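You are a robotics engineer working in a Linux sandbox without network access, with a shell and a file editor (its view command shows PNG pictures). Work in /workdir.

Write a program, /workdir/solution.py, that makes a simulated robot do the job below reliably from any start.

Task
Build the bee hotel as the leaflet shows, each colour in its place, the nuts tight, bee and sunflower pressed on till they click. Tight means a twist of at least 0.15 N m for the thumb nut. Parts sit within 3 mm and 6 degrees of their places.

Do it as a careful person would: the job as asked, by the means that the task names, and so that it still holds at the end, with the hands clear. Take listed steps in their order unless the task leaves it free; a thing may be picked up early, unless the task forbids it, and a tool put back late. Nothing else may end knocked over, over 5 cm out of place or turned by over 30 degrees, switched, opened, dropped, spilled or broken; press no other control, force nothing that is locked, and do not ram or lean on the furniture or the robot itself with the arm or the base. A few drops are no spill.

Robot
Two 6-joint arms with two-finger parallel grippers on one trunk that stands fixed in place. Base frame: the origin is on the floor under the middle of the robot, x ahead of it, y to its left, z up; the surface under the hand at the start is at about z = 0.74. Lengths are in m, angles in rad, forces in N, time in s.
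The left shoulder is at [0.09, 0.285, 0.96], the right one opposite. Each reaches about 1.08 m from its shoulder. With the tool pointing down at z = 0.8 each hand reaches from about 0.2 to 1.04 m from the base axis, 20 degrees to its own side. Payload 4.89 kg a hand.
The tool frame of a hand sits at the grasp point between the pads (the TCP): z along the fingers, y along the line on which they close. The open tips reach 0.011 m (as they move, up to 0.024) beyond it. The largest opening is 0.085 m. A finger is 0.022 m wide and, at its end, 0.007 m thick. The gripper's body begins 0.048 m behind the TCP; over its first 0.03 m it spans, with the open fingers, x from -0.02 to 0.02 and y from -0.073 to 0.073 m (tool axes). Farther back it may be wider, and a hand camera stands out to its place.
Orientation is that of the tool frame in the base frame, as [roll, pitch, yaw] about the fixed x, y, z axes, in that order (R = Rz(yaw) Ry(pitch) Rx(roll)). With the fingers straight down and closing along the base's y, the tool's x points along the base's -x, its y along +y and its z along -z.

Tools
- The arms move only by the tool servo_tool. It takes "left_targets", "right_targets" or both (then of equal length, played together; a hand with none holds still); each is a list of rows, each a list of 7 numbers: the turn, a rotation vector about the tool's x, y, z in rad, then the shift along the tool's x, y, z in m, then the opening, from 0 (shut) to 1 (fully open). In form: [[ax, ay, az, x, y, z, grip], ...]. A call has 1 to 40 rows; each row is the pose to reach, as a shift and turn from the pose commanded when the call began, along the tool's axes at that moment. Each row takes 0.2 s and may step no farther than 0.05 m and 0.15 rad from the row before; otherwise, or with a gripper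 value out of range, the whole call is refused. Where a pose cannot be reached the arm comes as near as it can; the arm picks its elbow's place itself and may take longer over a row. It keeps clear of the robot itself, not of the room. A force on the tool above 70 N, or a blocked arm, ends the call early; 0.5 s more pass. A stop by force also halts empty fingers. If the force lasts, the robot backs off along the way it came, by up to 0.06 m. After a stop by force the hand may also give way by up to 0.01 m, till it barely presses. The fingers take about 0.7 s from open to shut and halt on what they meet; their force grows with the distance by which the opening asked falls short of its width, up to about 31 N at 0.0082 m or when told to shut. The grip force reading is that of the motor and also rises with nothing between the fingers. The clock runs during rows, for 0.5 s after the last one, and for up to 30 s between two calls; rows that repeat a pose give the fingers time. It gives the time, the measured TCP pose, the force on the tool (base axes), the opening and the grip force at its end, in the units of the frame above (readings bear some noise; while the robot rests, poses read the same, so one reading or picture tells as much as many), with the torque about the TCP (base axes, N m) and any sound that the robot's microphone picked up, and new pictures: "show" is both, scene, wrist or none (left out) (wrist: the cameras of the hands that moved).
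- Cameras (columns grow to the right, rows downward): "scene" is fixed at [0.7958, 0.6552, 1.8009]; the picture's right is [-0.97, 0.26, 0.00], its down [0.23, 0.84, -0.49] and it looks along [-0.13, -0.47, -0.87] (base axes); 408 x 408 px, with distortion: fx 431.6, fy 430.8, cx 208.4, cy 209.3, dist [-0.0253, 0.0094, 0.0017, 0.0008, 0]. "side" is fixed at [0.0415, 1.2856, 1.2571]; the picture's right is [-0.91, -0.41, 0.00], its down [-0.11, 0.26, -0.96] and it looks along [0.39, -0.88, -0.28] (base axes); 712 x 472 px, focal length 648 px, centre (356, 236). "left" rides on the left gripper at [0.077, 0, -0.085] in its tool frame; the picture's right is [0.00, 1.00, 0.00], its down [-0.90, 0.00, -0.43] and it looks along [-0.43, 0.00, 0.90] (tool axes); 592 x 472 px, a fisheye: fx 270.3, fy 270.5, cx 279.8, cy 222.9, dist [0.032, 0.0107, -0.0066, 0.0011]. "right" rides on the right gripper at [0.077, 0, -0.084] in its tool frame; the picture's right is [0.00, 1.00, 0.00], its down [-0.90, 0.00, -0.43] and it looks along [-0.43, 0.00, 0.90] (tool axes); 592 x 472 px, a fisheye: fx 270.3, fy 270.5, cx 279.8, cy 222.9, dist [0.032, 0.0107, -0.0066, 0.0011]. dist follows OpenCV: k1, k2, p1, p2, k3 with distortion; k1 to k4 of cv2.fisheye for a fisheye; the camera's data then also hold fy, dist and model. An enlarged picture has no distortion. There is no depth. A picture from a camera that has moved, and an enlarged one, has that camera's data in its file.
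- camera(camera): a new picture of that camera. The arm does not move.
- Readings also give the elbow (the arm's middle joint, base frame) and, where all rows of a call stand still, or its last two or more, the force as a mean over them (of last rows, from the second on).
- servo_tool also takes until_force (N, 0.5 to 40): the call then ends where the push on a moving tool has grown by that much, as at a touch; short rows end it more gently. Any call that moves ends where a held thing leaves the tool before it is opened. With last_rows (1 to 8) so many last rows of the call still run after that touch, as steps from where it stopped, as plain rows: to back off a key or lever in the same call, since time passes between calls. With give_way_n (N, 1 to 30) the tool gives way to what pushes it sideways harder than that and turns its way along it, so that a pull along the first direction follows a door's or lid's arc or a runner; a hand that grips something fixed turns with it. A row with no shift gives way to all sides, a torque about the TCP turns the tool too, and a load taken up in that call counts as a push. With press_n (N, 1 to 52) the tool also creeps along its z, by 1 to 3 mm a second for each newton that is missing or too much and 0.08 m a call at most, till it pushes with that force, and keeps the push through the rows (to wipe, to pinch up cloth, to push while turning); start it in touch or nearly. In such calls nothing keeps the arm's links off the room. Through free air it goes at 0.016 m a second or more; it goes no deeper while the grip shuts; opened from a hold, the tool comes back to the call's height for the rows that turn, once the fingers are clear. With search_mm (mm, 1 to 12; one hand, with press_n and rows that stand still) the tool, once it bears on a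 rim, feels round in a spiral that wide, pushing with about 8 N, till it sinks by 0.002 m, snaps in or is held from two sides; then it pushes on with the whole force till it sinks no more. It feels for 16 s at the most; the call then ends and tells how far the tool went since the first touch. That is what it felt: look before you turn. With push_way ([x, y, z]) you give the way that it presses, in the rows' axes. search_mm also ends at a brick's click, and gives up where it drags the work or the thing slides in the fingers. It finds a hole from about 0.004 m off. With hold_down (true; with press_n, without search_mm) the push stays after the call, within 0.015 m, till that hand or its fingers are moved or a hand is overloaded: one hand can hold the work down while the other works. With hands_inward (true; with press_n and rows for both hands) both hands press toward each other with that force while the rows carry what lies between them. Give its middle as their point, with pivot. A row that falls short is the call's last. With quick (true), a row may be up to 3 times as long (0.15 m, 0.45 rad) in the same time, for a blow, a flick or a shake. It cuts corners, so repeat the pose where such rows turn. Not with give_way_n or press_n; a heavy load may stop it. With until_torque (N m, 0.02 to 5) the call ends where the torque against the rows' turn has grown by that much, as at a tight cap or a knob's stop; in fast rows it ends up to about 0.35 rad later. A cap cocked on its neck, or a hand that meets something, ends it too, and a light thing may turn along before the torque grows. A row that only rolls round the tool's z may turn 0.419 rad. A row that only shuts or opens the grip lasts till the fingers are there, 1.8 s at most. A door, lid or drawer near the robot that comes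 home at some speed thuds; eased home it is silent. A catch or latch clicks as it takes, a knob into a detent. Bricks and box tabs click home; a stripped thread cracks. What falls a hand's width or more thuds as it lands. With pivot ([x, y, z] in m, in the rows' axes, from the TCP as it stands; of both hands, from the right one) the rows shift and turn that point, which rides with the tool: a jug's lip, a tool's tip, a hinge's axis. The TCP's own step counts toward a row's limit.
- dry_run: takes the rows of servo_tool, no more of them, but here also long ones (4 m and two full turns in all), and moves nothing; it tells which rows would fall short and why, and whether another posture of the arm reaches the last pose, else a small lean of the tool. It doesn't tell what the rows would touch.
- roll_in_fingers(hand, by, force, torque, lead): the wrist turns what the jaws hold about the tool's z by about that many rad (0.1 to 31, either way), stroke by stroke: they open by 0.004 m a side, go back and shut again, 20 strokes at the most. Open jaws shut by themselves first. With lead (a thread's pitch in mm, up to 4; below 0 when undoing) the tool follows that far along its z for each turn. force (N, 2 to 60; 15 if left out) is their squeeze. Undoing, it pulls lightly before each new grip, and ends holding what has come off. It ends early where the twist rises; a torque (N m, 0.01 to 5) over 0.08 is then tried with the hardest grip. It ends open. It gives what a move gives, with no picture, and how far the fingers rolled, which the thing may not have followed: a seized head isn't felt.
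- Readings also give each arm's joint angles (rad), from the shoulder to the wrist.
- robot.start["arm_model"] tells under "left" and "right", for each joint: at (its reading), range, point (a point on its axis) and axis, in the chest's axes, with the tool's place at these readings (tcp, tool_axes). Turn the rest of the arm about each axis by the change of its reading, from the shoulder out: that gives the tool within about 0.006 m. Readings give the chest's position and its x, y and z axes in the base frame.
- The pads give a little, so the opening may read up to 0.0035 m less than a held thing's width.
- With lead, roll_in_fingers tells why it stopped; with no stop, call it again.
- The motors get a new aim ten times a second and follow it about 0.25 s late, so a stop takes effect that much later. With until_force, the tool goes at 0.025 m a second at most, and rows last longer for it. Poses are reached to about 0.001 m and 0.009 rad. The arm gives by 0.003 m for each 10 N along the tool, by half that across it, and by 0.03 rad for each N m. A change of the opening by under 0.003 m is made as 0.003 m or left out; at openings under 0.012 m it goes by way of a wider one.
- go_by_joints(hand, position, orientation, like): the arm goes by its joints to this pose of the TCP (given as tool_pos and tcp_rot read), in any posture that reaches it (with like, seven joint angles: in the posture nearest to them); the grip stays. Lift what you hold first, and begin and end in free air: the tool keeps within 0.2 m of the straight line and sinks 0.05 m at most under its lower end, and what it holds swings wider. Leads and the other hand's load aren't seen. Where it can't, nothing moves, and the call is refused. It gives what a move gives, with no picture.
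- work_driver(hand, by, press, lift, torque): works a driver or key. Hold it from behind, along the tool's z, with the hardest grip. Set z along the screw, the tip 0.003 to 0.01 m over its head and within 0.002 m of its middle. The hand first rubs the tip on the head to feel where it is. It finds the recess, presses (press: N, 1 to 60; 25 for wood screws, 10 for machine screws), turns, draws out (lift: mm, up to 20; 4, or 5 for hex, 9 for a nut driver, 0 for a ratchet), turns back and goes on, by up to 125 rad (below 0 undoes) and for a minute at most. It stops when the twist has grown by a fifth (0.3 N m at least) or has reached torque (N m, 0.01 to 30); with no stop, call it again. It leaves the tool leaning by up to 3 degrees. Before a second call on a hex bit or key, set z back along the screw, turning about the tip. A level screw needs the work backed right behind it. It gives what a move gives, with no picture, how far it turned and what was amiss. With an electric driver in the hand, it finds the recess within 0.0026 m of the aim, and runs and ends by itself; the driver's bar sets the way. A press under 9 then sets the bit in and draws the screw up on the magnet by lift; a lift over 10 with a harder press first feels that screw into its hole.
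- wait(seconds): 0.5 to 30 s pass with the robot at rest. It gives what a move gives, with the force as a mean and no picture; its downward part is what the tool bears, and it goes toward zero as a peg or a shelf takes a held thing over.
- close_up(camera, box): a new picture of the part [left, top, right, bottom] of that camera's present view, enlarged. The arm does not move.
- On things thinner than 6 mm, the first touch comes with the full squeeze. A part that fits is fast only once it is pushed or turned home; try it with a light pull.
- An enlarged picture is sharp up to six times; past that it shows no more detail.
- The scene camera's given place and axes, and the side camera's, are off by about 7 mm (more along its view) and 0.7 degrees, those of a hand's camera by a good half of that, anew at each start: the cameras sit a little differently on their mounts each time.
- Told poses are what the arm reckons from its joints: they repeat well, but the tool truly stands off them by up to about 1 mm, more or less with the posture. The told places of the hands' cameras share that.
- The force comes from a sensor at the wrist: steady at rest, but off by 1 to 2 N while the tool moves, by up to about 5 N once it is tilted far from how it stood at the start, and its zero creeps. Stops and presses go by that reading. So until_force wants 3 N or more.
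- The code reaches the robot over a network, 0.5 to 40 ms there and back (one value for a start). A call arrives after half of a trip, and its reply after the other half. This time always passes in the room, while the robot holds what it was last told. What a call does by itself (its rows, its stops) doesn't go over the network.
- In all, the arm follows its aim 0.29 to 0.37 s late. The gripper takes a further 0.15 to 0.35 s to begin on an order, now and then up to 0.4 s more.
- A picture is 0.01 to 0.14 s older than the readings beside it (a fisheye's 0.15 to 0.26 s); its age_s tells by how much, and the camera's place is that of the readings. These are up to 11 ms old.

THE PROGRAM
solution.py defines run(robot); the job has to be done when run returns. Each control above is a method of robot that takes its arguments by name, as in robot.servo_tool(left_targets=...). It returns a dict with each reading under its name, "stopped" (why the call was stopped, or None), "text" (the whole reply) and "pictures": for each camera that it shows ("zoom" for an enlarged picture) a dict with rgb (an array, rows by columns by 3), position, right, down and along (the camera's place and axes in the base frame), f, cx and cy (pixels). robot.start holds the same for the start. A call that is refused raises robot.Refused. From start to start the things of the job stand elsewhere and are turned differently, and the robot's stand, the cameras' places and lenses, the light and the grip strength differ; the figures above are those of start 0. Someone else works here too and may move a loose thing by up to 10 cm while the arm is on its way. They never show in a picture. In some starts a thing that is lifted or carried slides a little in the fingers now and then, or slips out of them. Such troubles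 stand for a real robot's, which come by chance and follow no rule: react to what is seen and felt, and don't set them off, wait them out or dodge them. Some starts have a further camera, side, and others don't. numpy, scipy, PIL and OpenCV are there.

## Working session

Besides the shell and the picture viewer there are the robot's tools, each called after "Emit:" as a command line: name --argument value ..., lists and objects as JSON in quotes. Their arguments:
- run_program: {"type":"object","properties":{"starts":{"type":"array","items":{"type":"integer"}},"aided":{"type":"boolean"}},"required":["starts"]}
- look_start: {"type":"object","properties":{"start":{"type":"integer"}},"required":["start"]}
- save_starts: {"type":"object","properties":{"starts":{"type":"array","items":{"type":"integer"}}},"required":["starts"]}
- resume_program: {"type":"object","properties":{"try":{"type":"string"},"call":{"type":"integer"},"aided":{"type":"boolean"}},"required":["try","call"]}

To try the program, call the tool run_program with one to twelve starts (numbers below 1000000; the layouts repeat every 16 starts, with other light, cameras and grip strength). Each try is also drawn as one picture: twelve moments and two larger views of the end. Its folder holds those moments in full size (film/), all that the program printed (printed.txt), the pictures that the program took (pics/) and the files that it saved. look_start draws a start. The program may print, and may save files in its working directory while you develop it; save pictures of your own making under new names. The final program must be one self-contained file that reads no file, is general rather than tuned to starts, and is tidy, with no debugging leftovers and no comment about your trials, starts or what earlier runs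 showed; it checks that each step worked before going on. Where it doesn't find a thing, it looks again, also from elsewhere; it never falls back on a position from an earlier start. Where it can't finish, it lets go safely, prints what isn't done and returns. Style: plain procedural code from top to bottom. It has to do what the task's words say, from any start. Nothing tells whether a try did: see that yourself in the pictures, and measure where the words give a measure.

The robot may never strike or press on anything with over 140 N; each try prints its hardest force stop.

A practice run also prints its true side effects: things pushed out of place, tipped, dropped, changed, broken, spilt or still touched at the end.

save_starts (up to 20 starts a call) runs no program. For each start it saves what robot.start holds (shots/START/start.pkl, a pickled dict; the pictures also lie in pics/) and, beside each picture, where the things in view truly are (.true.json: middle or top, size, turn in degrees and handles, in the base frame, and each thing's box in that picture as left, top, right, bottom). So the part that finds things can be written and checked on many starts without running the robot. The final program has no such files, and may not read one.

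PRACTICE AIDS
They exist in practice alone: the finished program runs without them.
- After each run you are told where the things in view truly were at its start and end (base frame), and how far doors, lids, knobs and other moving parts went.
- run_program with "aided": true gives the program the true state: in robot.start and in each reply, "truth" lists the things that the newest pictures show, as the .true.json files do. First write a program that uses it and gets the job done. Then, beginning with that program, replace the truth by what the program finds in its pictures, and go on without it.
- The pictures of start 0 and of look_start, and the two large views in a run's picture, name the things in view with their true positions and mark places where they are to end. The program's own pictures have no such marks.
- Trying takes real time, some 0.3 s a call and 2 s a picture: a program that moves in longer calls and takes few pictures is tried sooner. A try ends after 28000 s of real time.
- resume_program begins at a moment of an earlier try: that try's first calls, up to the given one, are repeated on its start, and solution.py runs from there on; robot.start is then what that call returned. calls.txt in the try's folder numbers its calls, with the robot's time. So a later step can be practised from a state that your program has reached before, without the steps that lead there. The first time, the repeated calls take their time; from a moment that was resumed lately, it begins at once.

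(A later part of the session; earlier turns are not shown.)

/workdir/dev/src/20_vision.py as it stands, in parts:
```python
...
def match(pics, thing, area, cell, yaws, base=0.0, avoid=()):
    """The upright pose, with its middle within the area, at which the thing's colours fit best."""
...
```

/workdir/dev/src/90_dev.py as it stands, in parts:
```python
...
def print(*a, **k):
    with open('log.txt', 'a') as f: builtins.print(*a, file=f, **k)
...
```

```bash
cd /workdir; for s in 41 43 45 46 47 49 51 53; do echo "== $s"; grep -E "^(Trouble|Stopped|pinch|drag|hand over|set down|draw|  examine|  stray|  relook|The )" runs/024_start$s/log.txt; done; tail -80 runs/024_start45/log.txt
```

```text
== 41
Trouble: the left hand was held up on its way: stopped in row 8 (left hand): the held thing left the tool; the commanded pose is now the measured one.
  stray beige cane [725. 316. 767.] 0.4
  stray beige cane [620. 112. 747.] 0.4
  stray beige cane [632.  31. 767.] 0.35
  examine beige cane share 0.94 hits 499 middle [723.5 317.6  27.2] lean 0.00 up in part [0. 0. 1.] (x050 call 118)
The bee hotel is built.
== 43
set down green cane [627. 125. 738.]
set down nut [628. 150. 739.]
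set down nut [628. 150. 739.]
The bee hotel is built.
== 45
draw board [-64.  11.]
set down yellow slat [580. 200. 739.]
Trouble: the right hand was held up on its way: stopped in row 7 (right hand): the held thing left the tool; the commanded pose is now the measured one.
  stray nut [ 699. -148.  747.] 0.72
  stray nut [ 690. -115.  791.] 0.14
  stray nut [ 690. -181.  791.] 0.13
  examine nut share 0.90 hits 154 middle [ 700.  -146.9    7.9] lean 3.10 up in part [-0.02 -0.03 -1.  ] (x134 call 367)
pinch nut right 25.8 cost 81.1 tilt 0.04 after 3.14
  relook share 0.97 hits 37 [-0.14  0.07  0.  ]
Trouble: the nut did not come up.
  stray nut [ 699. -148.  747.] 0.73
  stray nut [ 690. -115.  791.] 0.11
  stray nut [ 693. -184.  791.] 0.11
  examine nut share 0.92 hits 157 middle [ 700.7 -147.3    8.1] lean 3.09 up in part [-0.05  0.02 -1.  ] (x154 call 415)
pinch nut right 25.8 cost 81.3 tilt 0.05 after 3.14
  relook share 1.00 hits 38 [-0.44 -0.04  0.  ]
set down nut [ 603. -145.  758.]
  examine nut share 0.82 hits 151 middle [ 604.  -160.2    8.1] lean 3.08 up in part [-0.06 -0.03 -1.  ] (x161 call 438)
pinch nut right 25.8 cost 80.7 tilt 0.06 after 3.14
  relook share 0.92 hits 35 [-0.35  0.16  0.  ]
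set down nut [ 598. -149.  763.]
  examine nut share 0.77 hits 146 middle [ 615.4 -154.1    7.6] lean 3.07 up in part [ 0.   -0.07 -1.  ] (x168 call 462)
pinch nut left 25.8 cost 80.7 tilt 0.07 after 3.14
  relook share 0.89 hits 34 [0.24 0.65 0.  ]
set down nut [602.  55. 764.]
  examine nut share 0.90 hits 171 middle [601.7  42.5   7.4] lean 3.12 up in part [ 0.01 -0.02 -1.  ] (x175 call 487)
pinch nut right 25.8 cost 80.6 tilt 0.02 after 3.14
  relook share 0.95 hits 36 [-0.13 -0.49  0.  ]
set down nut [ 599. -147.  765.]
  examine nut share 0.77 hits 147 middle [ 610.2 -158.     7.8] lean 3.08 up in part [ 0.04 -0.04 -1.  ] (x182 call 511)
pinch nut left 25.8 cost 80.7 tilt 0.06 after 3.14
  relook share 0.95 hits 36 [-0.27  0.64  0.  ]
set down nut [598.  26. 759.]
  examine nut share 0.89 hits 169 middle [612.4  22.5   7.6] lean 3.12 up in part [ 0.02  0.02 -1.  ] (x189 call 536)
pinch nut left 25.8 cost 80.7 tilt 0.03 after 3.14
  relook share 0.95 hits 36 [-0.06 -0.21  0.  ]
set down nut [602.  45. 763.]
Trouble: the nut slipped out.
  stray nut [618.  83. 747.] 0.72
  stray nut [582.  77. 819.] 0.13
  stray nut [609. 116. 791.] 0.13
  examine nut share 0.79 hits 148 middle [619.9  83.9   7.3] lean 2.58 up in part [ 0.07 -0.53 -0.84] (x209 call 588)
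pinch nut left 25.8 cost 39.9 tilt 0.75 after 1.83
  relook share 0.36 hits 25 [-0.02 -0.31  0.  ]
Trouble: the fallen nut is not where it was.
  stray nut [618.  83. 747.] 0.72
  stray nut [582.  89. 819.] 0.13
  stray nut [612.  41. 819.] 0.12
  examine nut share 0.94 hits 178 middle [618.4  84.3   7.8] lean 3.11 up in part [-0.03 -0.02 -1.  ] (x228 call 631)
pinch nut right 25.8 cost 80.6 tilt 0.03 after 3.14
  relook share 0.97 hits 37 [-0.4  -0.88  0.  ]
set down nut [ 605. -155.  758.]
  examine nut share 0.78 hits 273 middle [ 599.5 -142.3    3.8] lean 0.02 up in part [-0.01  0.02  1.  ] (x235 call 654)
Trouble: the nut is not on its stud.
  stray nut [732. -64. 819.] 0.61
  stray nut [741. -31. 747.] 0.17
  stray nut [741. -97. 767.] 0.15
  examine nut share 0.76 hits 142 middle [728.7 -64.3  93.6] lean 2.78 up in part [ 0.15  0.32 -0.94] (x261 call 719)
pinch nut left 25.8 cost 48.4 tilt 0.69 after 2.09
  relook share 0.42 hits 14 [-0.45  2.41  0.  ]
Trouble: the fallen nut is not where it was.
  stray nut [729. -64. 819.] 0.58
  stray nut [726. -28. 747.] 0.17
  stray nut [720. -97. 747.] 0.13
  examine nut share 0.71 hits 249 middle [728.4 -64.4  90.7] lean 0.57 up in part [ 0.5  -0.21  0.84] (x280 call 761)
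pinch nut left 25.8 cost 4.7 tilt 0.57 after 0.00
  relook share 0.77 hits 54 [0.25 1.79 0.  ]
set down nut [603.  50. 739.]
  examine nut share 0.89 hits 170 middle [603.9  49.8   7.4] lean 3.13 up in part [ 0.01  0.01 -1.  ] (x287 call 785)
pinch nut right 25.8 cost 80.6 tilt 0.01 after 3.14
  relook share 0.97 hits 37 [-0.15 -0.28  0.  ]
set down nut [ 599. -147.  765.]
  examine nut share 0.75 hits 143 middle [ 609.8 -156.7    7.8] lean 3.11 up in part [ 0.03 -0.01 -1.  ] (x294 call 809)
Stopped, as the step makes no headway. Not done: nut, nut, nut, sunflower, bee
== 46
set down nut [628. -25. 739.]
Trouble: the nut is not where it was.
  stray nut [561.  -7. 747.] 0.73
  stray nut [561. -43. 819.] 0.13
  stray nut [528.   5. 819.] 0.11
  examine nut share 0.97 hits 341 middle [561.3  -7.2   7.3] lean 0.02 up in part [ 0.02 -0.01  1.  ] (x134 call 465)
The bee hotel is built.
== 47
Trouble: the sunflower does not go in.
The bee hotel is built.
== 49
set down nut [553. 200. 740.]
The bee hotel is built.
== 51
Trouble: the right hand was held up on its way: stopped in row 6 (right hand): the held thing left the tool; the commanded pose is now the measured one.
  stray beige cane [590. 116. 767.] 0.43
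  stray beige cane [698. 209. 747.] 0.41
  stray beige cane [647. 164. 767.] 0.25
  examine beige cane share 0.76 hits 402 middle [590.8 115.1  27.4] lean 0.02 up in part [-0.01 -0.02  1.  ] (x056 call 136)
Trouble: the rim is not where it was.
  stray rim [ 743. -493.  747.] 0.41
  examine rim share 0.81 hits 1327 middle [ 735.9 -483.5    8.1] lean 0.00 up in part [-0. -0.  1.] (x130 call 348)
The bee hotel is built.
== 53
Trouble: the rim is not where it was.
  stray rim [ 684. -650.  767.] 0.43
  examine rim share 0.82 hits 1354 middle [ 706.2 -664.4    8.4] lean 0.00 up in part [-0. -0.  1.] (x109 call 292)
set down bee [ 591. -125.  740.]
The bee hotel is built.
      (v237 call 659)
  shut 25.2 32.8 [-0.6  1.6 -1.7] [-0.04  0.35  0.16]
  in hand share 0.71 hits 37 [-3.86  0.    0.24] [-0.0001 -0.1214 -0.    ]
      (v238 call 664)
  hotel share 0.93 hits 304 [-0.14 -0.36  0.98] -0.49 [0.0027 0.0019]
      (v239 call 665)
  lowered False [-0.09 -0.38 13.56] [-0.5  1.4 -1.7]
    [call 667] stopped: stopped in row 7 (right hand): touch
  lowered True [ 0.17 -0.38  8.67] [ 0.   1.3 -1. ]
  in hand share 0.75 hits 41 [-4.75 -0.2   6.06] [-0.0002 -0.1552  0.0001]
      (v240 call 669)
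  hotel share 0.85 hits 287 [ 0.11  0.15 -0.24] 0.22 [-0.0005 -0.001 ]
      (v241 call 670)
  lowered False [-0.14  0.4  10.54] [ 0.   1.9 -2.2]
    [call 672] stopped: stopped in row 8 (right hand): touch
  lowered True [0.89 0.1  3.44] [ 0.   1.5 -1.1]
  hotel share 0.86 hits 684 [0.6  0.23 0.17] 0.09 [-0.0048 -0.0028]
      (v242 call 678)
  fitted share 0.37 hits 26 [-1.79  1.33  3.47] [0.37 0.19]
      (v243 call 679)
Trouble: the nut is not on its stud.
  [state at call 679]
  find board 0.3 [790. -73.] 90.0
  find yellow rack 0.84 [750. 101.] -62.0
  find white rack 0.88 [ 740. -256.] -110.0
  find sunflower 0.74 [ 924. -232.] 0.0
  find nut 0.87 [888. 120.] 0.0
  find nut 0.8 [1000.  236.] 0.0
  find bee 0.48 [ 942. -354.] -160.0
  stray nut [732. -64. 819.] 0.61
  stray nut [741. -31. 747.] 0.17
  stray nut [741. -97. 767.] 0.15
  hotel share 0.79 hits 649 [ 0.98  2.49 -0.57] -0.08 [-0.0009 -0.0004]
      (v256 call 710)
  shares [0.68 0.69 0.67 0.69 0.61 0.57 0.57 0.58 0.72 0.72 0.73 0.72 0.51 0.53 0.53 0.76 0.57 0.59 0.59 0.65 0.58 0.61 0.76 0.72 0.45]
  examine nut share 0.76 hits 142 middle [728.7 -64.3  93.6] lean 2.78 up in part [ 0.15  0.32 -0.94] (x261 call 719)
pinch nut left 25.8 cost 48.4 tilt 0.69 after 2.09
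  relook share 0.42 hits 14 [-0.45  2.41  0.  ]
      (v262 call 723)
Trouble: the fallen nut is not where it was.
  [state at call 723]
  find board 0.32 [789. -73.] 90.0
  find yellow rack 0.86 [749. 103.] -62.0
  find white rack 0.89 [ 739. -257.] -110.0
  find sunflower 0.78 [ 924. -230.] 0.0
  find nut 0.88 [890. 120.] 0.0
  find nut 0.83 [1000.  238.] 0.0
  find bee 0.5 [ 942. -354.] -160.0
  stray nut [729. -64. 819.] 0.58
  stray nut [726. -28. 747.] 0.17
  stray nut [720. -97. 747.] 0.13
  hotel share 0.81 hits 663 [ 2.03  1.76 -0.46] -0.01 [-0.0014 -0.0001]
      (v275 call 752)
  shares [0.63 0.65 0.6  0.61 0.62 0.52 0.43 0.43 0.7  0.71 0.71 0.71 0.54 0.53 0.7  0.69 0.65 0.62 0.62 0.66 0.6  0.62 0.62 0.57 0.54]
  examine nut share 0.71 hits 249 middle [728.4 -64.4  90.7] lean 0.57 up in part [ 0.5  -0.21  0.84] (x280 call 761)
pinch nut left 25.8 cost 4.7 tilt 0.57 after 0.00
  relook share 0.77 hits 54 [0.25 1.79 0.  ]
      (v281 call 765)
  shut 25.6 32.8 [ 0.2  3.  -1. ] [-0.07  0.33 -0.53]
set down nut [603.  50. 739.]
  in hand share 0.65 hits 34 [-1.95  0.03 -2.35] [-0.0001 -0.0054 -0.    ]
  in hand share 0.70 hits 39 [-8.8   0.01  5.37] [ 0.0002 -0.2367  0.    ]
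      (v282 call 771)
  lowered False [-0.29  0.02  4.23] [ 0.3  1.1 -1.2]
    [call 773] stopped: stopped in row 5 (left hand): touch
  lowered True [-0.23  0.47 -1.38] [0.4 0.5 0.3]
  shares [0.69 0.72 0.72 0.72 0.54 0.56 0.53 0.53 0.72 0.74 0.74 0.71 0.51 0.55 0.89 0.89 0.55 0.85 0.83 0.55 0.55 0.86 0.55 0.84]
  examine nut share 0.89 hits 170 middle [603.9  49.8   7.4] lean 3.13 up in part [ 0.01  0.01 -1.  ] (x287 call 785)
pinch nut right 25.8 cost 80.6 tilt 0.01 after 3.14
  relook share 0.97 hits 37 [-0.15 -0.28  0.  ]
      (v288 call 788)
  shut 25.6 31.9 [-0.7  0.9 -1.7] [ 0.7  -0.21  0.21]
set down nut [ 599. -147.  765.]
  in hand share 0.95 hits 20 [ 0.23  0.04 -0.32] [ 0.0001 -0.0076 -0.    ]
      (v289 call 794)
  lowered False [ 0.46 -0.15  3.99] [ 1.5  1.2 -2.8]
  lowered False [-0.43  0.24 -1.97] [1.1 0.5 1.5]
  shares [0.71 0.7  0.71 0.72 0.66 0.51 0.42 0.75 0.68 0.69 0.69 0.67 0.56 0.55 0.54 0.54 0.55 0.56 0.58 0.64 0.63 0.56 0.63 0.38]
  examine nut share 0.75 hits 143 middle [ 609.8 -156.7    7.8] lean 3.11 up in part [ 0.03 -0.01 -1.  ] (x294 call 809)
Stopped, as the step makes no headway. Not done: nut, nut, nut, sunflower, bee
```

View /workdir/runs/024_start45/film.png

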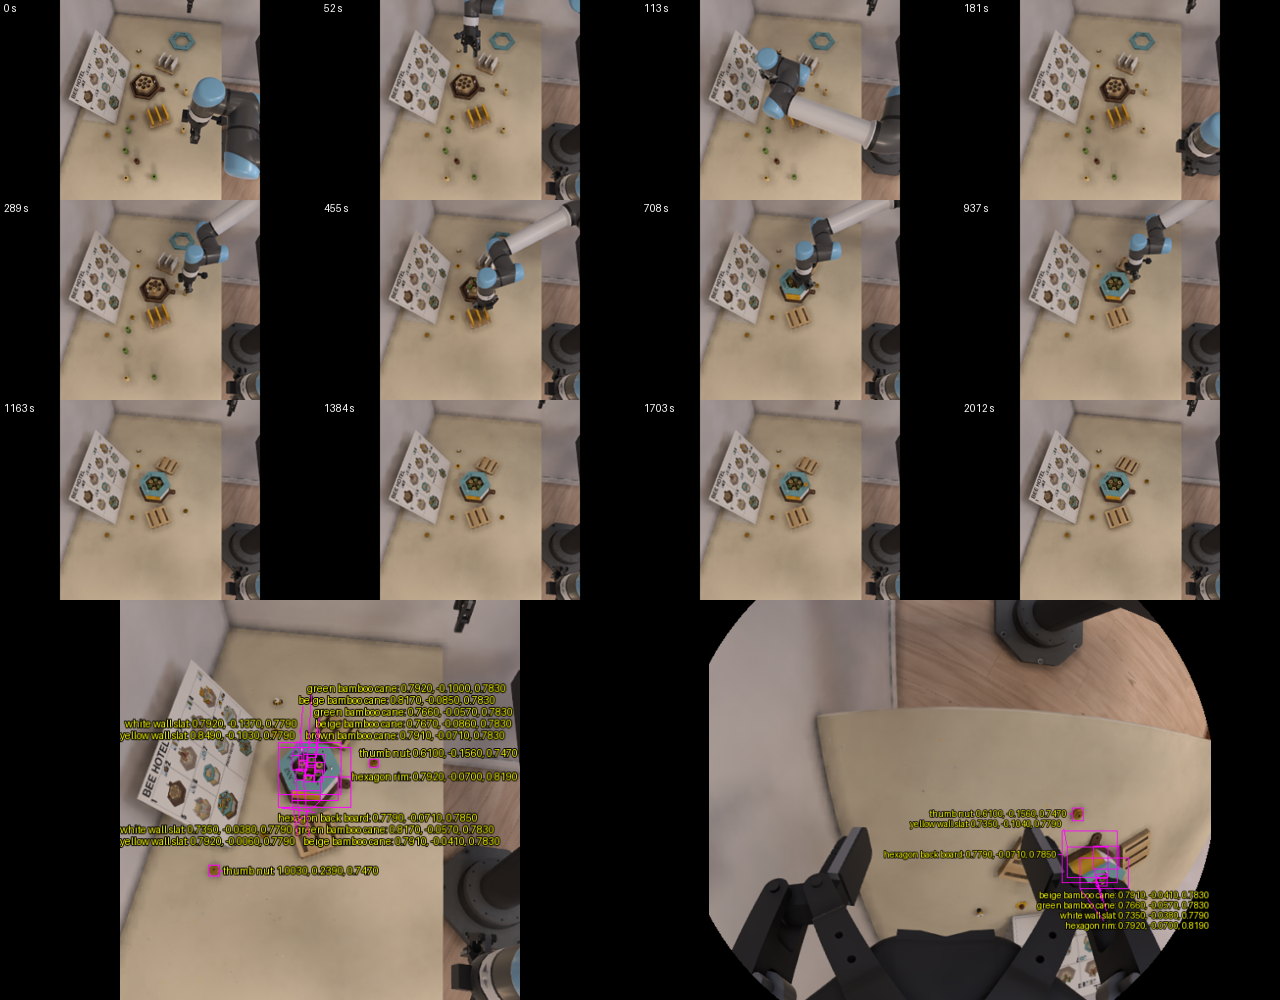

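```bash
cd /workdir; R=runs/024_start45; python3 - <<'E'
import cv2,numpy as np
R='/workdir/runs/024_start45/'
ims=[cv2.imread(R+'x%03d.jpg'%n) for n in (134,209,235,261,280)]
w=max(i.shape[1] for i in ims)
ims=[np.pad(i,((0,0),(0,w-i.shape[1]),(0,0)))[100:300] for i in ims]
cv2.imwrite('/workdir/pics/c6_a.png',np.vstack(ims))
E
grep -n -B12 -A3 "the held thing left" $R/log.txt | head -40; grep -n -A14 "x134 call" $R/log.txt;  grep -n -B12 -A3 "sunflower does not go in" runs/024_start47/log.txt; grep -n -A40 "pick sunflower" runs/024_start47/log.txt
```

```text
282-    [call 314] stopped: stopped in row 12 (right hand): touch
283-  lowered True [0.17 0.71 0.66] [-0.7  0.5 -0.3]
284-  fitted share 0.94 hits 216 [ 0.71 -0.16  0.51] [0.94 0.94]
285-      (v113 call 317)
286-  [state at call 317]
287-pick nut right 0.0 2.6 True [ 666. -118.]
288-  shares [0.99 0.99]  locate nut score 1.00 share 0.99 hits 69 [1.1  0.83 0.73] 0.0
289-      (v114 call 319)
290-  shares [1. 1.]  locate nut score 1.00 share 1.00 hits 70 [-0.19  0.04  0.01] 0.0
291-      (v115 call 321)
292-  shut 25.9 32.5 [-1.3  0.2 -0.6] [ 0.09  0.14 -0.46]
293-    [call 325] heard: thud
294:    [call 325] stopped: stopped in row 7 (right hand): the held thing left the tool; the commanded pose is now the measured one
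295:Trouble: the right hand was held up on its way: stopped in row 7 (right hand): the held thing left the tool; the commanded pose is now the measured one.
296-  [state at call 325]
297-  find board 0.31 [790. -70.] 90.0
298-  find yellow rack 0.84 [748. 102.] -63.0
--
305-  stray nut [ 690. -115.  791.] 0.14
306-  stray nut [ 690. -181.  791.] 0.13
307-  hotel share 0.83 hits 513 [ 1.59 -1.38 -0.04] 0.3 [-0.0008  0.0072]
308-      (v128 call 357)
309-  rack share 0.82 hits 122 [ 2.05  2.09 -0.78] 0.19 [-0.0011  0.0015]
310-      (v129 call 358)
311-  shares [0.71 0.71 0.72 0.9  0.89 0.89 0.89 0.72 0.66 0.68 0.66 0.66 0.55 0.88 0.88 0.56 0.62 0.63 0.62 0.67 0.62 0.54 0.69 0.7 ]
312-  examine nut share 0.90 hits 154 middle [ 700.  -146.9    7.9] lean 3.10 up in part [-0.02 -0.03 -1.  ] (x134 call 367)
313-pinch nut right 25.8 cost 81.1 tilt 0.04 after 3.14
314-  relook share 0.97 hits 37 [-0.14  0.07  0.  ]
315-      (v135 call 369)
316-  shut 25.9 32.7 [-0.7 -0.4 -1.6] [-0.13 -0.09 -0.19]
317:    [call 373] stopped: stopped in row 5 (right hand): the held thing left the tool; the commanded pose is now the measured one
318-Trouble: the nut did not come up.
319-  [state at call 373]
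320-  find board 0.29 [790. -73.] 91.0
--
387-      (v184 call 521)
388-  lowered False [-0.07 -0.27  3.88] [-0.5  2.  -2.2]
389-  lowered False [-0.05  0.46 -1.17] [-0.7  2.6  0.8]
390-  shares [0.74 0.74 0.74 0.74 0.53 0.89 0.56 0.55 0.72 0.72 0.71 0.73 0.59 0.57 0.62 0.55 0.56 0.88 0.88 0.55 0.87 0.55 0.56 0.82]
391-  examine nut share 0.89 hits 169 middle [612.4  22.5   7.6] lean 3.12 up in part [ 0.02  0.02 -1.  ] (x189 call 536)
312:  examine nut share 0.90 hits 154 middle [ 700.  -146.9    7.9] lean 3.10 up in part [-0.02 -0.03 -1.  ] (x134 call 367)
313-pinch nut right 25.8 cost 81.1 tilt 0.04 after 3.14
314-  relook share 0.97 hits 37 [-0.14  0.07  0.  ]
315-      (v135 call 369)
316-  shut 25.9 32.7 [-0.7 -0.4 -1.6] [-0.13 -0.09 -0.19]
317-    [call 373] stopped: stopped in row 5 (right hand): the held thing left the tool; the commanded pose is now the measured one
318-Trouble: the nut did not come up.
319-  [state at call 373]
320-  find board 0.29 [790. -73.] 91.0
321-  find yellow rack 0.84 [750. 101.] -63.0
322-  find white rack 0.88 [ 737. -257.] -110.0
323-  find sunflower 0.73 [ 924. -232.] 0.0
324-  find nut 0.87 [888. 120.] 0.0
325-  find nut 0.82 [1000.  238.] 0.0
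326-  find bee 0.5 [ 942. -354.] -160.0
392-  hotel share 0.96 hits 307 [ 0.13  0.04 -0.04] 0.04 [-0.0006  0.0011]
393-      (v134 call 513)
394-  lowered False [ 0.43 -0.08 10.24] [ 0.  -0.1 -0.4]
395-    [call 515] stopped: stopped in row 8 (left hand): touch
396-  lowered True [-0.69  0.25  3.24] [-0.9  0.2 -0.3]
397-  in hand share 1.00 hits 31 [ 0.08 -0.11  0.  ] [ 0.0001 -0.0003  0.0006]
398-      (v135 call 517)
399-  hotel share 0.98 hits 309 [ 0.16  0.13 -0.23] -0.02 [-0.0003  0.0013]
400-      (v136 call 518)
401-  lowered False [ 0.63  0.45 10.56] [-0.4  0.4  0.1]
402-    [call 520] stopped: stopped in row 7 (left hand): touch
403-  lowered True [-0.04 -0.01  3.65] [ 0.4 -0.2  0.3]
404:Trouble: the sunflower does not go in.
405-  [state at call 521]
406-  in hand share 1.00 hits 31 [-0.11 -0.16  0.08] [0.0002 0.0018 0.0008]
407-      (v137 call 526)
360:pick sunflower left 0.0 2.1 True [ 514. -284.]
361-  shares [0.94 0.94]  locate sunflower score 1.00 share 0.94 hits 85 [ 1.05 -0.61 -0.  ] -19.5
362-      (v124 call 488)
363:pick sunflower left 0.0 2.1 True [ 515. -285.]
364-  shares [0.94 0.94]  locate sunflower score 1.00 share 0.94 hits 85 [-0.12  0.14  0.02] -0.0
365-      (v125 call 490)
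366-  shares [0.94 0.94]  locate sunflower score 0.96 share 0.94 hits 72 [-0.07  0.08 -0.01] 0.0
367-      (v126 call 492)
368-  shut 14.8 32.5 [0.6 0.1 0.3] [ 0.04 -0.11 -0.35]
369-  in hand share 1.00 hits 33 [-1.05 -0.07  0.17] [0.     0.0034 0.0015]
370-      (v127 call 497)
371-  hotel share 0.97 hits 303 [-1.95  0.11 -1.02] 0.02 [-0.0006  0.0013]
372-      (v128 call 498)
373-  lowered False [-0.16 -0.6  10.39] [ 0.4 -0.4  0.6]
374-    [call 500] stopped: stopped in row 7 (left hand): touch
375-  lowered True [-0.21  0.55  3.  ] [-0.4 -0.3 -0.1]
376-  in hand share 1.00 hits 31 [ 0.13 -0.14 -0.01] [0.0001 0.0005 0.0009]
377-      (v129 call 502)
378-  hotel share 0.97 hits 310 [-0.13  0.03 -0.13] 0.01 [-0.0006  0.0016]
379-      (v130 call 503)
380-  lowered False [ 0.19 -0.07 10.83] [ 0.  -0.3  0.2]
381-    [call 505] stopped: stopped in row 8 (left hand): touch
382-  lowered True [-0.12  0.15  3.93] [0.  0.9 0.4]
383-  in hand share 1.00 hits 31 [ 0.07 -0.2  -0.16] [ 0.0002 -0.0007  0.0009]
384-      (v131 call 507)
385-  hotel share 0.97 hits 310 [-0.05 -0.16  0.24] -0.03 [-0.0006  0.0012]
386-      (v132 call 508)
387-  lowered False [ 0.3  -0.4  10.26] [ 0.4 -0.3  0.2]
388-    [call 510] stopped: stopped in row 7 (left hand): touch
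389-  lowered True [-0.02  1.07  4.07] [0.  0.6 0.1]
390-  in hand share 1.00 hits 32 [-0.02 -0.11 -0.13] [0.0001 0.0014 0.0008]
391-      (v133 call 512)
392-  hotel share 0.96 hits 307 [ 0.13  0.04 -0.04] 0.04 [-0.0006  0.0011]
393-      (v134 call 513)
394-  lowered False [ 0.43 -0.08 10.24] [ 0.  -0.1 -0.4]
395-    [call 515] stopped: stopped in row 8 (left hand): touch
396-  lowered True [-0.69  0.25  3.24] [-0.9  0.2 -0.3]
397-  in hand share 1.00 hits 31 [ 0.08 -0.11  0.  ] [ 0.0001 -0.0003  0.0006]
398-      (v135 call 517)
399-  hotel share 0.98 hits 309 [ 0.16  0.13 -0.23] -0.02 [-0.0003  0.0013]
400-      (v136 call 518)
401-  lowered False [ 0.63  0.45 10.56] [-0.4  0.4  0.1]
402-    [call 520] stopped: stopped in row 7 (left hand): touch
403-  lowered True [-0.04 -0.01  3.65] [ 0.4 -0.2  0.3]
```

View /workdir/pics/c6_a.png

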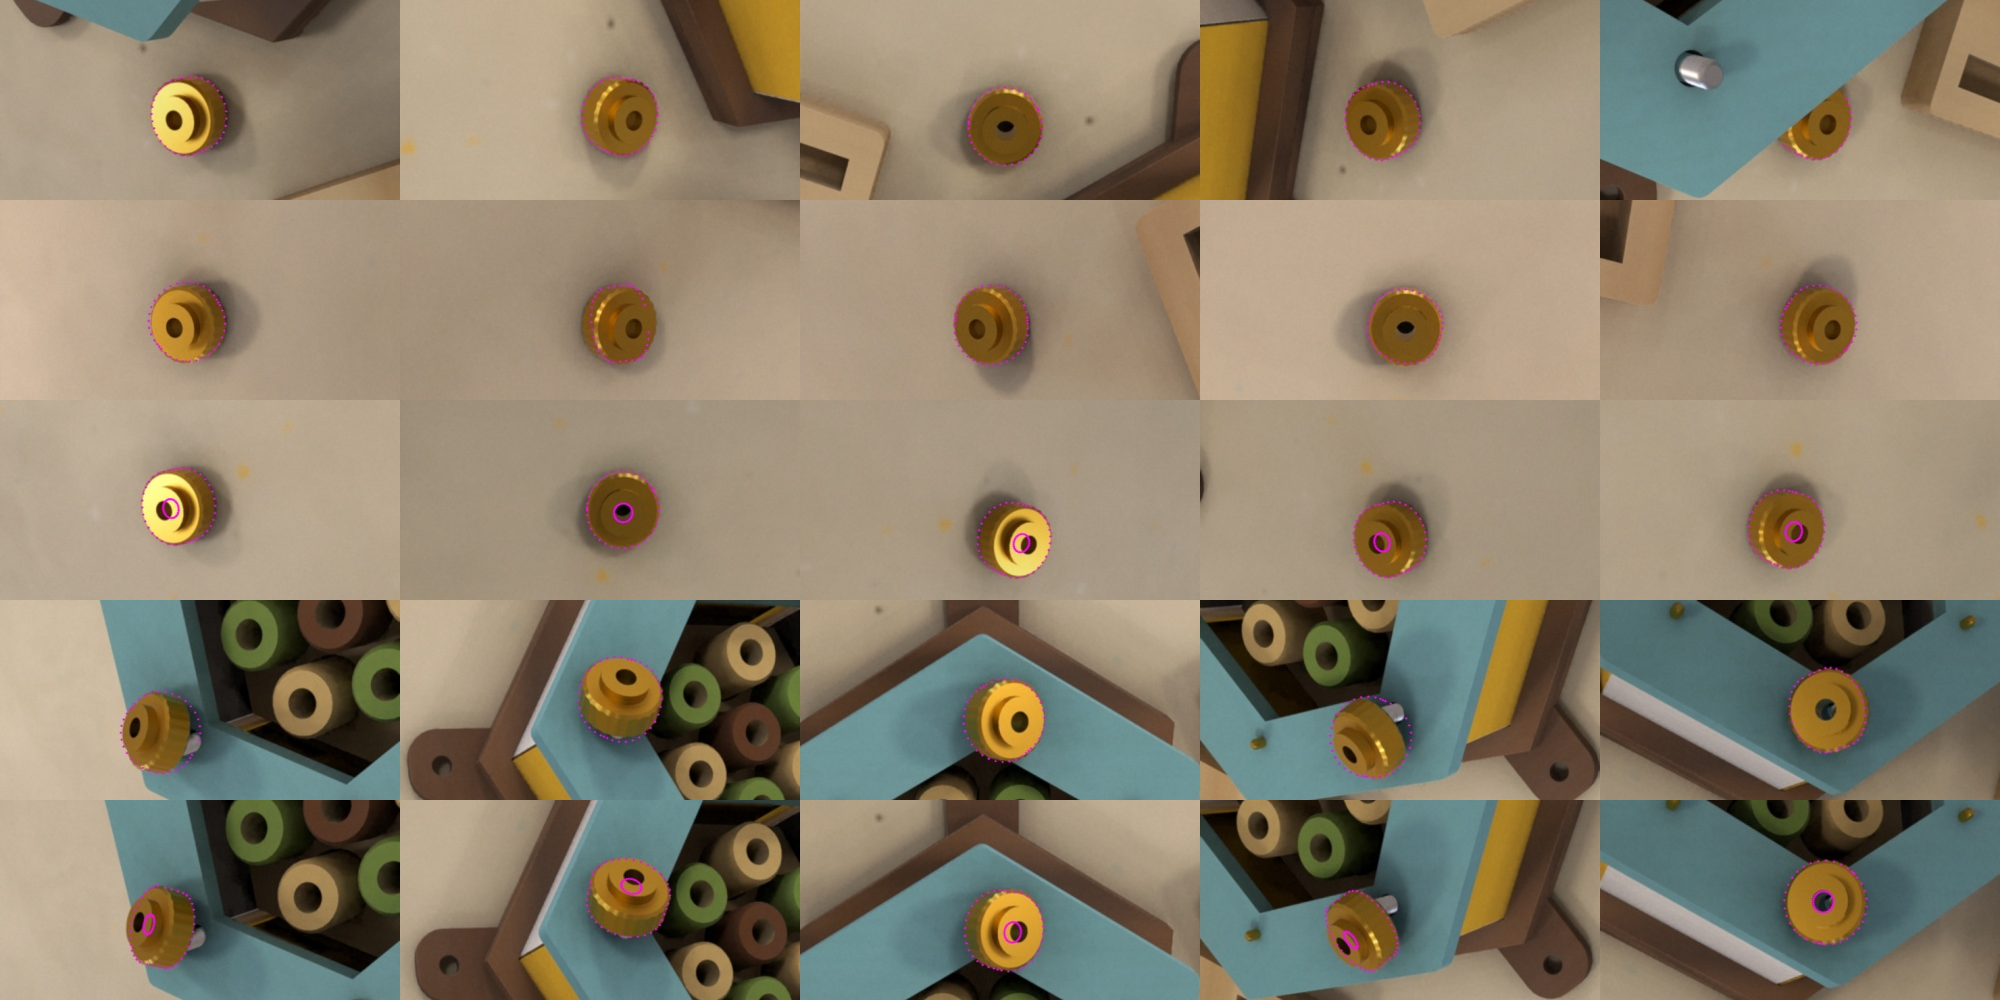

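```bash
cd /workdir; for s in 2 5; do echo == $s; grep -E "^(Trouble|Stopped|pinch|drag|set down|  examine|  relook|  shut)" runs/023_start$s/log.txt | cut -c1-150; done | grep -v "^  shut" | head -90
python3 - <<'E'
import re,glob
for kind in ('sunflower','bee','nut','rim'):
    out=[]
    for f in sorted(glob.glob('/workdir/runs/0[12][0-9]_*/log.txt')+glob.glob('/workdir/runs/01[6-9]_*/printed.txt')+glob.glob('/workdir/runs/020_*/printed.txt')):
        if '023_' in f: continue
        cur=None
        for l in open(f):
            m=re.match(r'(pick|pinch|set down) (\w+)',l)
            if m: cur=m.group(2) if m.group(1)=='pick' else None
            m=re.match(r'  lowered True \[(.*?)\]',l)
            if m and cur==kind: out.append(float(m.group(1).split()[2]))
    print(kind,sorted(round(v,1) for v in out))
E
```

```text
== 2
Trouble: TUMBLED nut
  examine nut share 0.95 hits 228 middle [540.4 255.8  13. ] lean 1.55 up in part [-0.5   0.87  0.02] (x045 call 99)
pinch nut left 25.8 cost 6.9 tilt 0.77 after 0.79
  relook share 0.99 hits 69 [-0.65  0.34  0.  ]
set down nut [503. 250. 744.]
  examine nut share 0.99 hits 346 middle [502.6 249.4   6.9] lean 0.01 up in part [-0.01 -0.    1.  ] (x052 call 122)
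Trouble: TUMBLED sunflower
  examine sunflower share 0.86 hits 255 middle [ 492.4 -157.6   10.3] lean 2.39 up in part [ 0.4   0.55 -0.73] (x072 call 170)
pinch sunflower right 37.0 cost 30.2 tilt 0.82 after 1.57
  relook share 0.75 hits 51 [0.04 0.61 0.  ]
set down sunflower [475.  97. 751.]
  examine sunflower share 0.92 hits 413 middle [471.   96.6   5.7] lean 0.00 up in part [-0. -0.  1.] (x079 call 194)
Trouble: the right hand was held up on its way: stopped in row 14 (right hand): the held thing left the tool; the commanded pose is now the measured o
  examine bee share 0.93 hits 228 middle [ 719.5 -175.4   10.2] lean 3.13 up in part [-0.01 -0.   -1.  ] (x099 call 244)
== 5
Trouble: TUMBLED nut
  examine nut share 0.96 hits 337 middle [551.5 -90.1   7.1] lean 0.02 up in part [-0.01 -0.02  1.  ] (x045 call 98)
Trouble: TUMBLED sunflower
  examine sunflower share 0.62 hits 198 middle [ 588.4 -223.3   10.8] lean 2.43 up in part [-0.62  0.2  -0.76] (x066 call 146)
pinch sunflower right 37.0 cost 46.0 tilt 0.34 after 2.09
  relook share 0.89 hits 48 [ 0.32 -0.39  0.  ]
set down sunflower [ 513. -201.  752.]
Trouble: something lies on the spot that was free.
set down sunflower [ 513. -201.  752.]
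Trouble: something lies on the spot that was free.
set down sunflower [ 513. -201.  752.]
  examine sunflower share 0.92 hits 400 middle [ 505.7 -203.2    6.5] lean 0.00 up in part [0. 0. 1.] (x099 call 236)
Trouble: TUMBLED bee
  examine bee share 0.90 hits 243 middle [420.4 134.7  11.7] lean 2.37 up in part [-0.49  0.49 -0.72] (x118 call 284)
pinch bee right 18.0 cost 60.9 tilt 0.54 after 2.36
  relook share 0.90 hits 56 [1.   0.96 0.  ]
set down bee [450.  -4. 755.]
Trouble: something lies on the spot that was free.
set down bee [445.   5. 755.]
Trouble: something lies on the spot that was free.
set down bee [450.  -4. 755.]
  examine bee share 0.60 hits 194 middle [430.2 -18.9   8.8] lean 1.74 up in part [-0.99 -0.03 -0.17] (x151 call 375)
pinch bee right 18.0 cost 13.6 tilt 0.69 after 1.05
  relook share 0.35 hits 28 [ 0.13 -3.2   0.  ]
Trouble: the fallen bee is not where it was.
Stopped this step
Trouble: TUMBLED slat
  examine white slat share 0.90 hits 515 middle [443.9 154.   33. ] lean 3.13 up in part [ 0.    0.01 -1.  ] (x171 call 427)
Trouble: TUMBLED nut
  examine nut share 0.72 hits 223 middle [ 453.7 -351.8   13.8] lean 1.65 up in part [-0.1   0.99 -0.08] (x190 call 472)
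pinch nut left 25.8 cost 13.7 tilt 0.61 after 1.05
  relook share 0.74 hits 52 [-0.73  0.58  0.  ]
set down nut [ 418. -300.  744.]
  examine nut share 0.90 hits 171 middle [ 417.3 -299.9    7.9] lean 3.12 up in part [ 0.02 -0.01 -1.  ] (x197 call 497)
pinch nut right 25.8 cost 80.6 tilt 0.02 after 3.14
  relook share 0.97 hits 37 [-0.03  0.12  0.  ]
set down nut [ 417. -280.  764.]
  examine nut share 0.87 hits 160 middle [ 419.1 -265.2    8.2] lean 3.06 up in part [-0.08  0.04 -1.  ] (x204 call 521)
pinch nut right 25.8 cost 72.1 tilt 0.18 after 2.88
  relook share 0.92 hits 35 [-0.18 -0.03  0.  ]
set down nut [ 438. -297.  757.]
  examine nut share 0.88 hits 167 middle [ 455.3 -306.2    8.1] lean 3.12 up in part [ 0.02  0.01 -1.  ] (x211 call 545)
pinch nut right 25.8 cost 80.6 tilt 0.02 after 3.14
  relook share 1.00 hits 38 [-0.32  0.19  0.  ]
set down nut [ 443. -295.  765.]
  examine nut share 0.85 hits 156 middle [ 439.7 -311.8    8.1] lean 3.08 up in part [-0.05  0.03 -1.  ] (x218 call 569)
pinch nut right 25.8 cost 80.6 tilt 0.06 after 3.14
  relook share 0.97 hits 37 [-0.01  0.23  0.  ]
set down nut [ 441. -305.  764.]
  examine nut share 0.84 hits 160 middle [ 444.8 -290.4    7.8] lean 3.09 up in part [-0.05  0.01 -1.  ] (x225 call 593)
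pinch nut left 25.8 cost 80.7 tilt 0.05 after 3.14
  relook share 0.89 hits 34 [-0.34 -0.63  0.  ]
set down nut [ 421. -271.  765.]
  examine nut share 0.84 hits 159 middle [ 408.9 -285.3    8. ] lean 3.11 up in part [-0.02  0.01 -1.  ] (x232 call 619)
pinch nut right 25.8 cost 80.6 tilt 0.03 after 3.14
  relook share 1.00 hits 38 [-0.15  0.5   0.  ]
set down nut [ 417. -270.  765.]
  examine nut share 0.81 hits 154 middle [ 418.  -286.3    7.8] lean 3.12 up in part [-0.   -0.02 -1.  ] (x239 call 643)
pinch nut right 25.8 cost 80.7 tilt 0.02 after 3.14
  relook share 1.00 hits 38 [ 0.03 -0.05  0.  ]
set down nut [ 439. -297.  763.]
  examine nut share 0.86 hits 164 middle [ 448.8 -307.1    7.9] lean 3.10 up in part [ 0.04  0.01 -1.  ] (x246 call 666)
pinch nut right 25.8 cost 80.6 tilt 0.04 after 3.14
  relook share 1.00 hits 38 [-0.28  0.14  0.  ]
set down nut [ 421. -304.  762.]
  examine nut share 0.87 hits 165 middle [ 409.5 -291.8    8. ] lean 3.13 up in part [-0.01 -0.01 -1.  ] (x253 call 689)
pinch nut left 25.8 cost 80.6 tilt 0.01 after 3.14
  relook share 0.95 hits 36 [-0.46 -0.5   0.  ]
set down nut [ 413. -273.  763.]
  examine nut share 0.84 hits 159 middle [ 429.6 -281.8    7.8] lean 3.13 up in part [ 0.   -0.01 -1.  ] (x260 call 715)
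Stopped this step
Trouble: TUMBLED sunflower
  examine sunflower share 0.58 hits 179 middle [ 636.2 -186.3   11.7] lean 2.52 up in part [ 0.14  0.56 -0.82] (x279 call 761)
pinch sunflower right 37.0 cost 40.7 tilt 0.72 after 1.83
sunflower [-0.8, -0.1, 0.0, 0.1, 0.4, 0.5, 0.5, 0.6, 0.7, 0.7, 0.8, 0.9, 1.0, 1.1, 1.1, 1.1, 1.3, 1.3, 1.3, 1.4, 1.6, 1.7, 2.9, 3.0, 3.0, 3.2, 3.2, 3.2, 3.4, 3.5, 3.5, 3.6, 3.6, 3.7, 3.7, 3.9, 4.0, 4.1]
bee [-1.2, -1.0, -0.6, -0.2, 0.2, 0.2, 0.3, 0.3, 0.3, 0.4, 0.4, 0.5, 0.7, 0.7, 0.7, 0.8, 1.0, 1.1, 1.1, 1.2, 1.3, 1.5, 2.8, 3.3, 4.3, 4.3, 4.5, 5.1]
nut [-0.4, 0.1, 0.1, 0.3, 0.3, 0.4, 0.4, 0.5, 0.6, 0.6, 0.6, 0.7, 0.8, 1.1, 3.4, 5.0, 5.0, 5.0, 5.1, 5.1, 5.1, 5.2, 5.2, 5.4, 5.4, 5.4, 5.4, 5.4, 5.4, 5.5, 5.5, 5.5, 5.5, 5.5, 5.5, 5.5, 5.5, 5.6, 5.6, 5.6, 5.6, 5.6, 5.6, 5.7, 5.7, 5.7, 5.7, 5.8, 5.8, 5.8, 5.8, 5.8, 5.8, 5.8, 5.8, 5.9, 5.9, 5.9, 6.0, 6.0, 6.1, 6.1, 6.1, 6.2, 6.2, 6.2, 6.2, 6.2, 6.3, 6.3, 6.3, 6.3, 6.3, 6.4, 6.4, 6.5, 6.7, 8.1, 8.7, 8.9]
rim [-0.4, -0.2, -0.1, -0.1, 0.0, 0.1, 0.1, 0.2, 0.4, 0.4, 0.6, 0.7]
```

```bash
cd /workdir; python3 - <<'E'
import re,glob
for kind in ('sunflower','bee'):
    for f in sorted(glob.glob('/workdir/runs/0[12][0-9]_*/log.txt')+glob.glob('/workdir/runs/01[6-9]_*/printed.txt')+glob.glob('/workdir/runs/020_*/printed.txt')):
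        if '023_' in f: continue
        cur=None; seq=[]
        for l in open(f):
            m=re.match(r'(pick|pinch|set down) (\w+)(.*)',l)
            if m:
                cur=m.group(2) if m.group(1)=='pick' else None
                if cur==kind: seq.append(' '.join(m.group(3).split()[:2]))
            m=re.match(r'  lowered True \[(.*?)\]',l)
            if m and cur==kind: seq.append(m.group(1).split()[2])
            if cur==kind and 'snap' in l: seq.append('snap')
            if cur==kind and 'pushed' in l: seq.append(l.strip()[:20])
        if len([s for s in seq if s[-1].isdigit() and ' ' not in s])>1: print(kind,f.split('/')[3],seq)
E
python3 - <<'E'
import cv2,numpy as np
L=[('023_start2',72),('023_start2',99),('023_start5',66),('023_start5',118),('023_start5',151),('023_start5',190),('023_start5',279)]
ims=[cv2.imread('/workdir/runs/%s/x%03d.jpg'%n) for n in L]
w=max(i.shape[1] for i in ims)
ims=[np.pad(i,((0,0),(0,w-i.shape[1]),(0,0)))[115:285] for i in ims]
ims=[np.hstack([i[:,k*400+80:k*400+320] for k in range(5)]) for i in ims]
cv2.imwrite('/workdir/pics/c6_a.png',cv2.resize(np.vstack(ims),None,fx=1.3,fy=1.3,interpolation=cv2.INTER_CUBIC))
E
```

```text
sunflower 019_start18 ['right 0.0', 'right 0.0', '3.18', '3.43', '0.74', 'snap']
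sunflower 019_start19 ['right 0.0', 'right 0.0', '3.47', '2.86', 'snap']
sunflower 019_start22 ['right 0.0', 'right 0.0', '3.58', '1.02', 'snap']
sunflower 019_start23 ['right 0.0', 'right 0.0', '3.99', '1.56', 'snap']
sunflower 020_start26 ['right 0.0', '3.47', '1.33', 'snap']
sunflower 020_start28 ['right 0.0', 'right 0.0', '3.73', '3.68', '0.1', 'snap']
sunflower 021_start37 ['right 0.0', 'right 0.0', 'right 0.0', '-0.13', 'right 0.0', '0.43']
sunflower 024_start47 ['left 0.0', 'left 0.0', '3.', '3.93', '4.07', '3.24', '3.65', '1.32', 'snap', 'pushed True -0.35 [-']
sunflower 024_start51 ['right 0.0', 'right 0.0', '3.19', '2.99', 'snap']
bee 019_start18 ['left 0.0', '4.28', '4.33', '4.47', 'snap']
bee 019_start20 ['right 0.0', '5.13', '2.8', 'snap']
bee 020_start32 ['right 0.0', '3.32', '0.48', 'snap']
bee 021_start37 ['right 0.0', '0.68', 'right 0.0', '1.14', 'right 0.0', '1.04']
```

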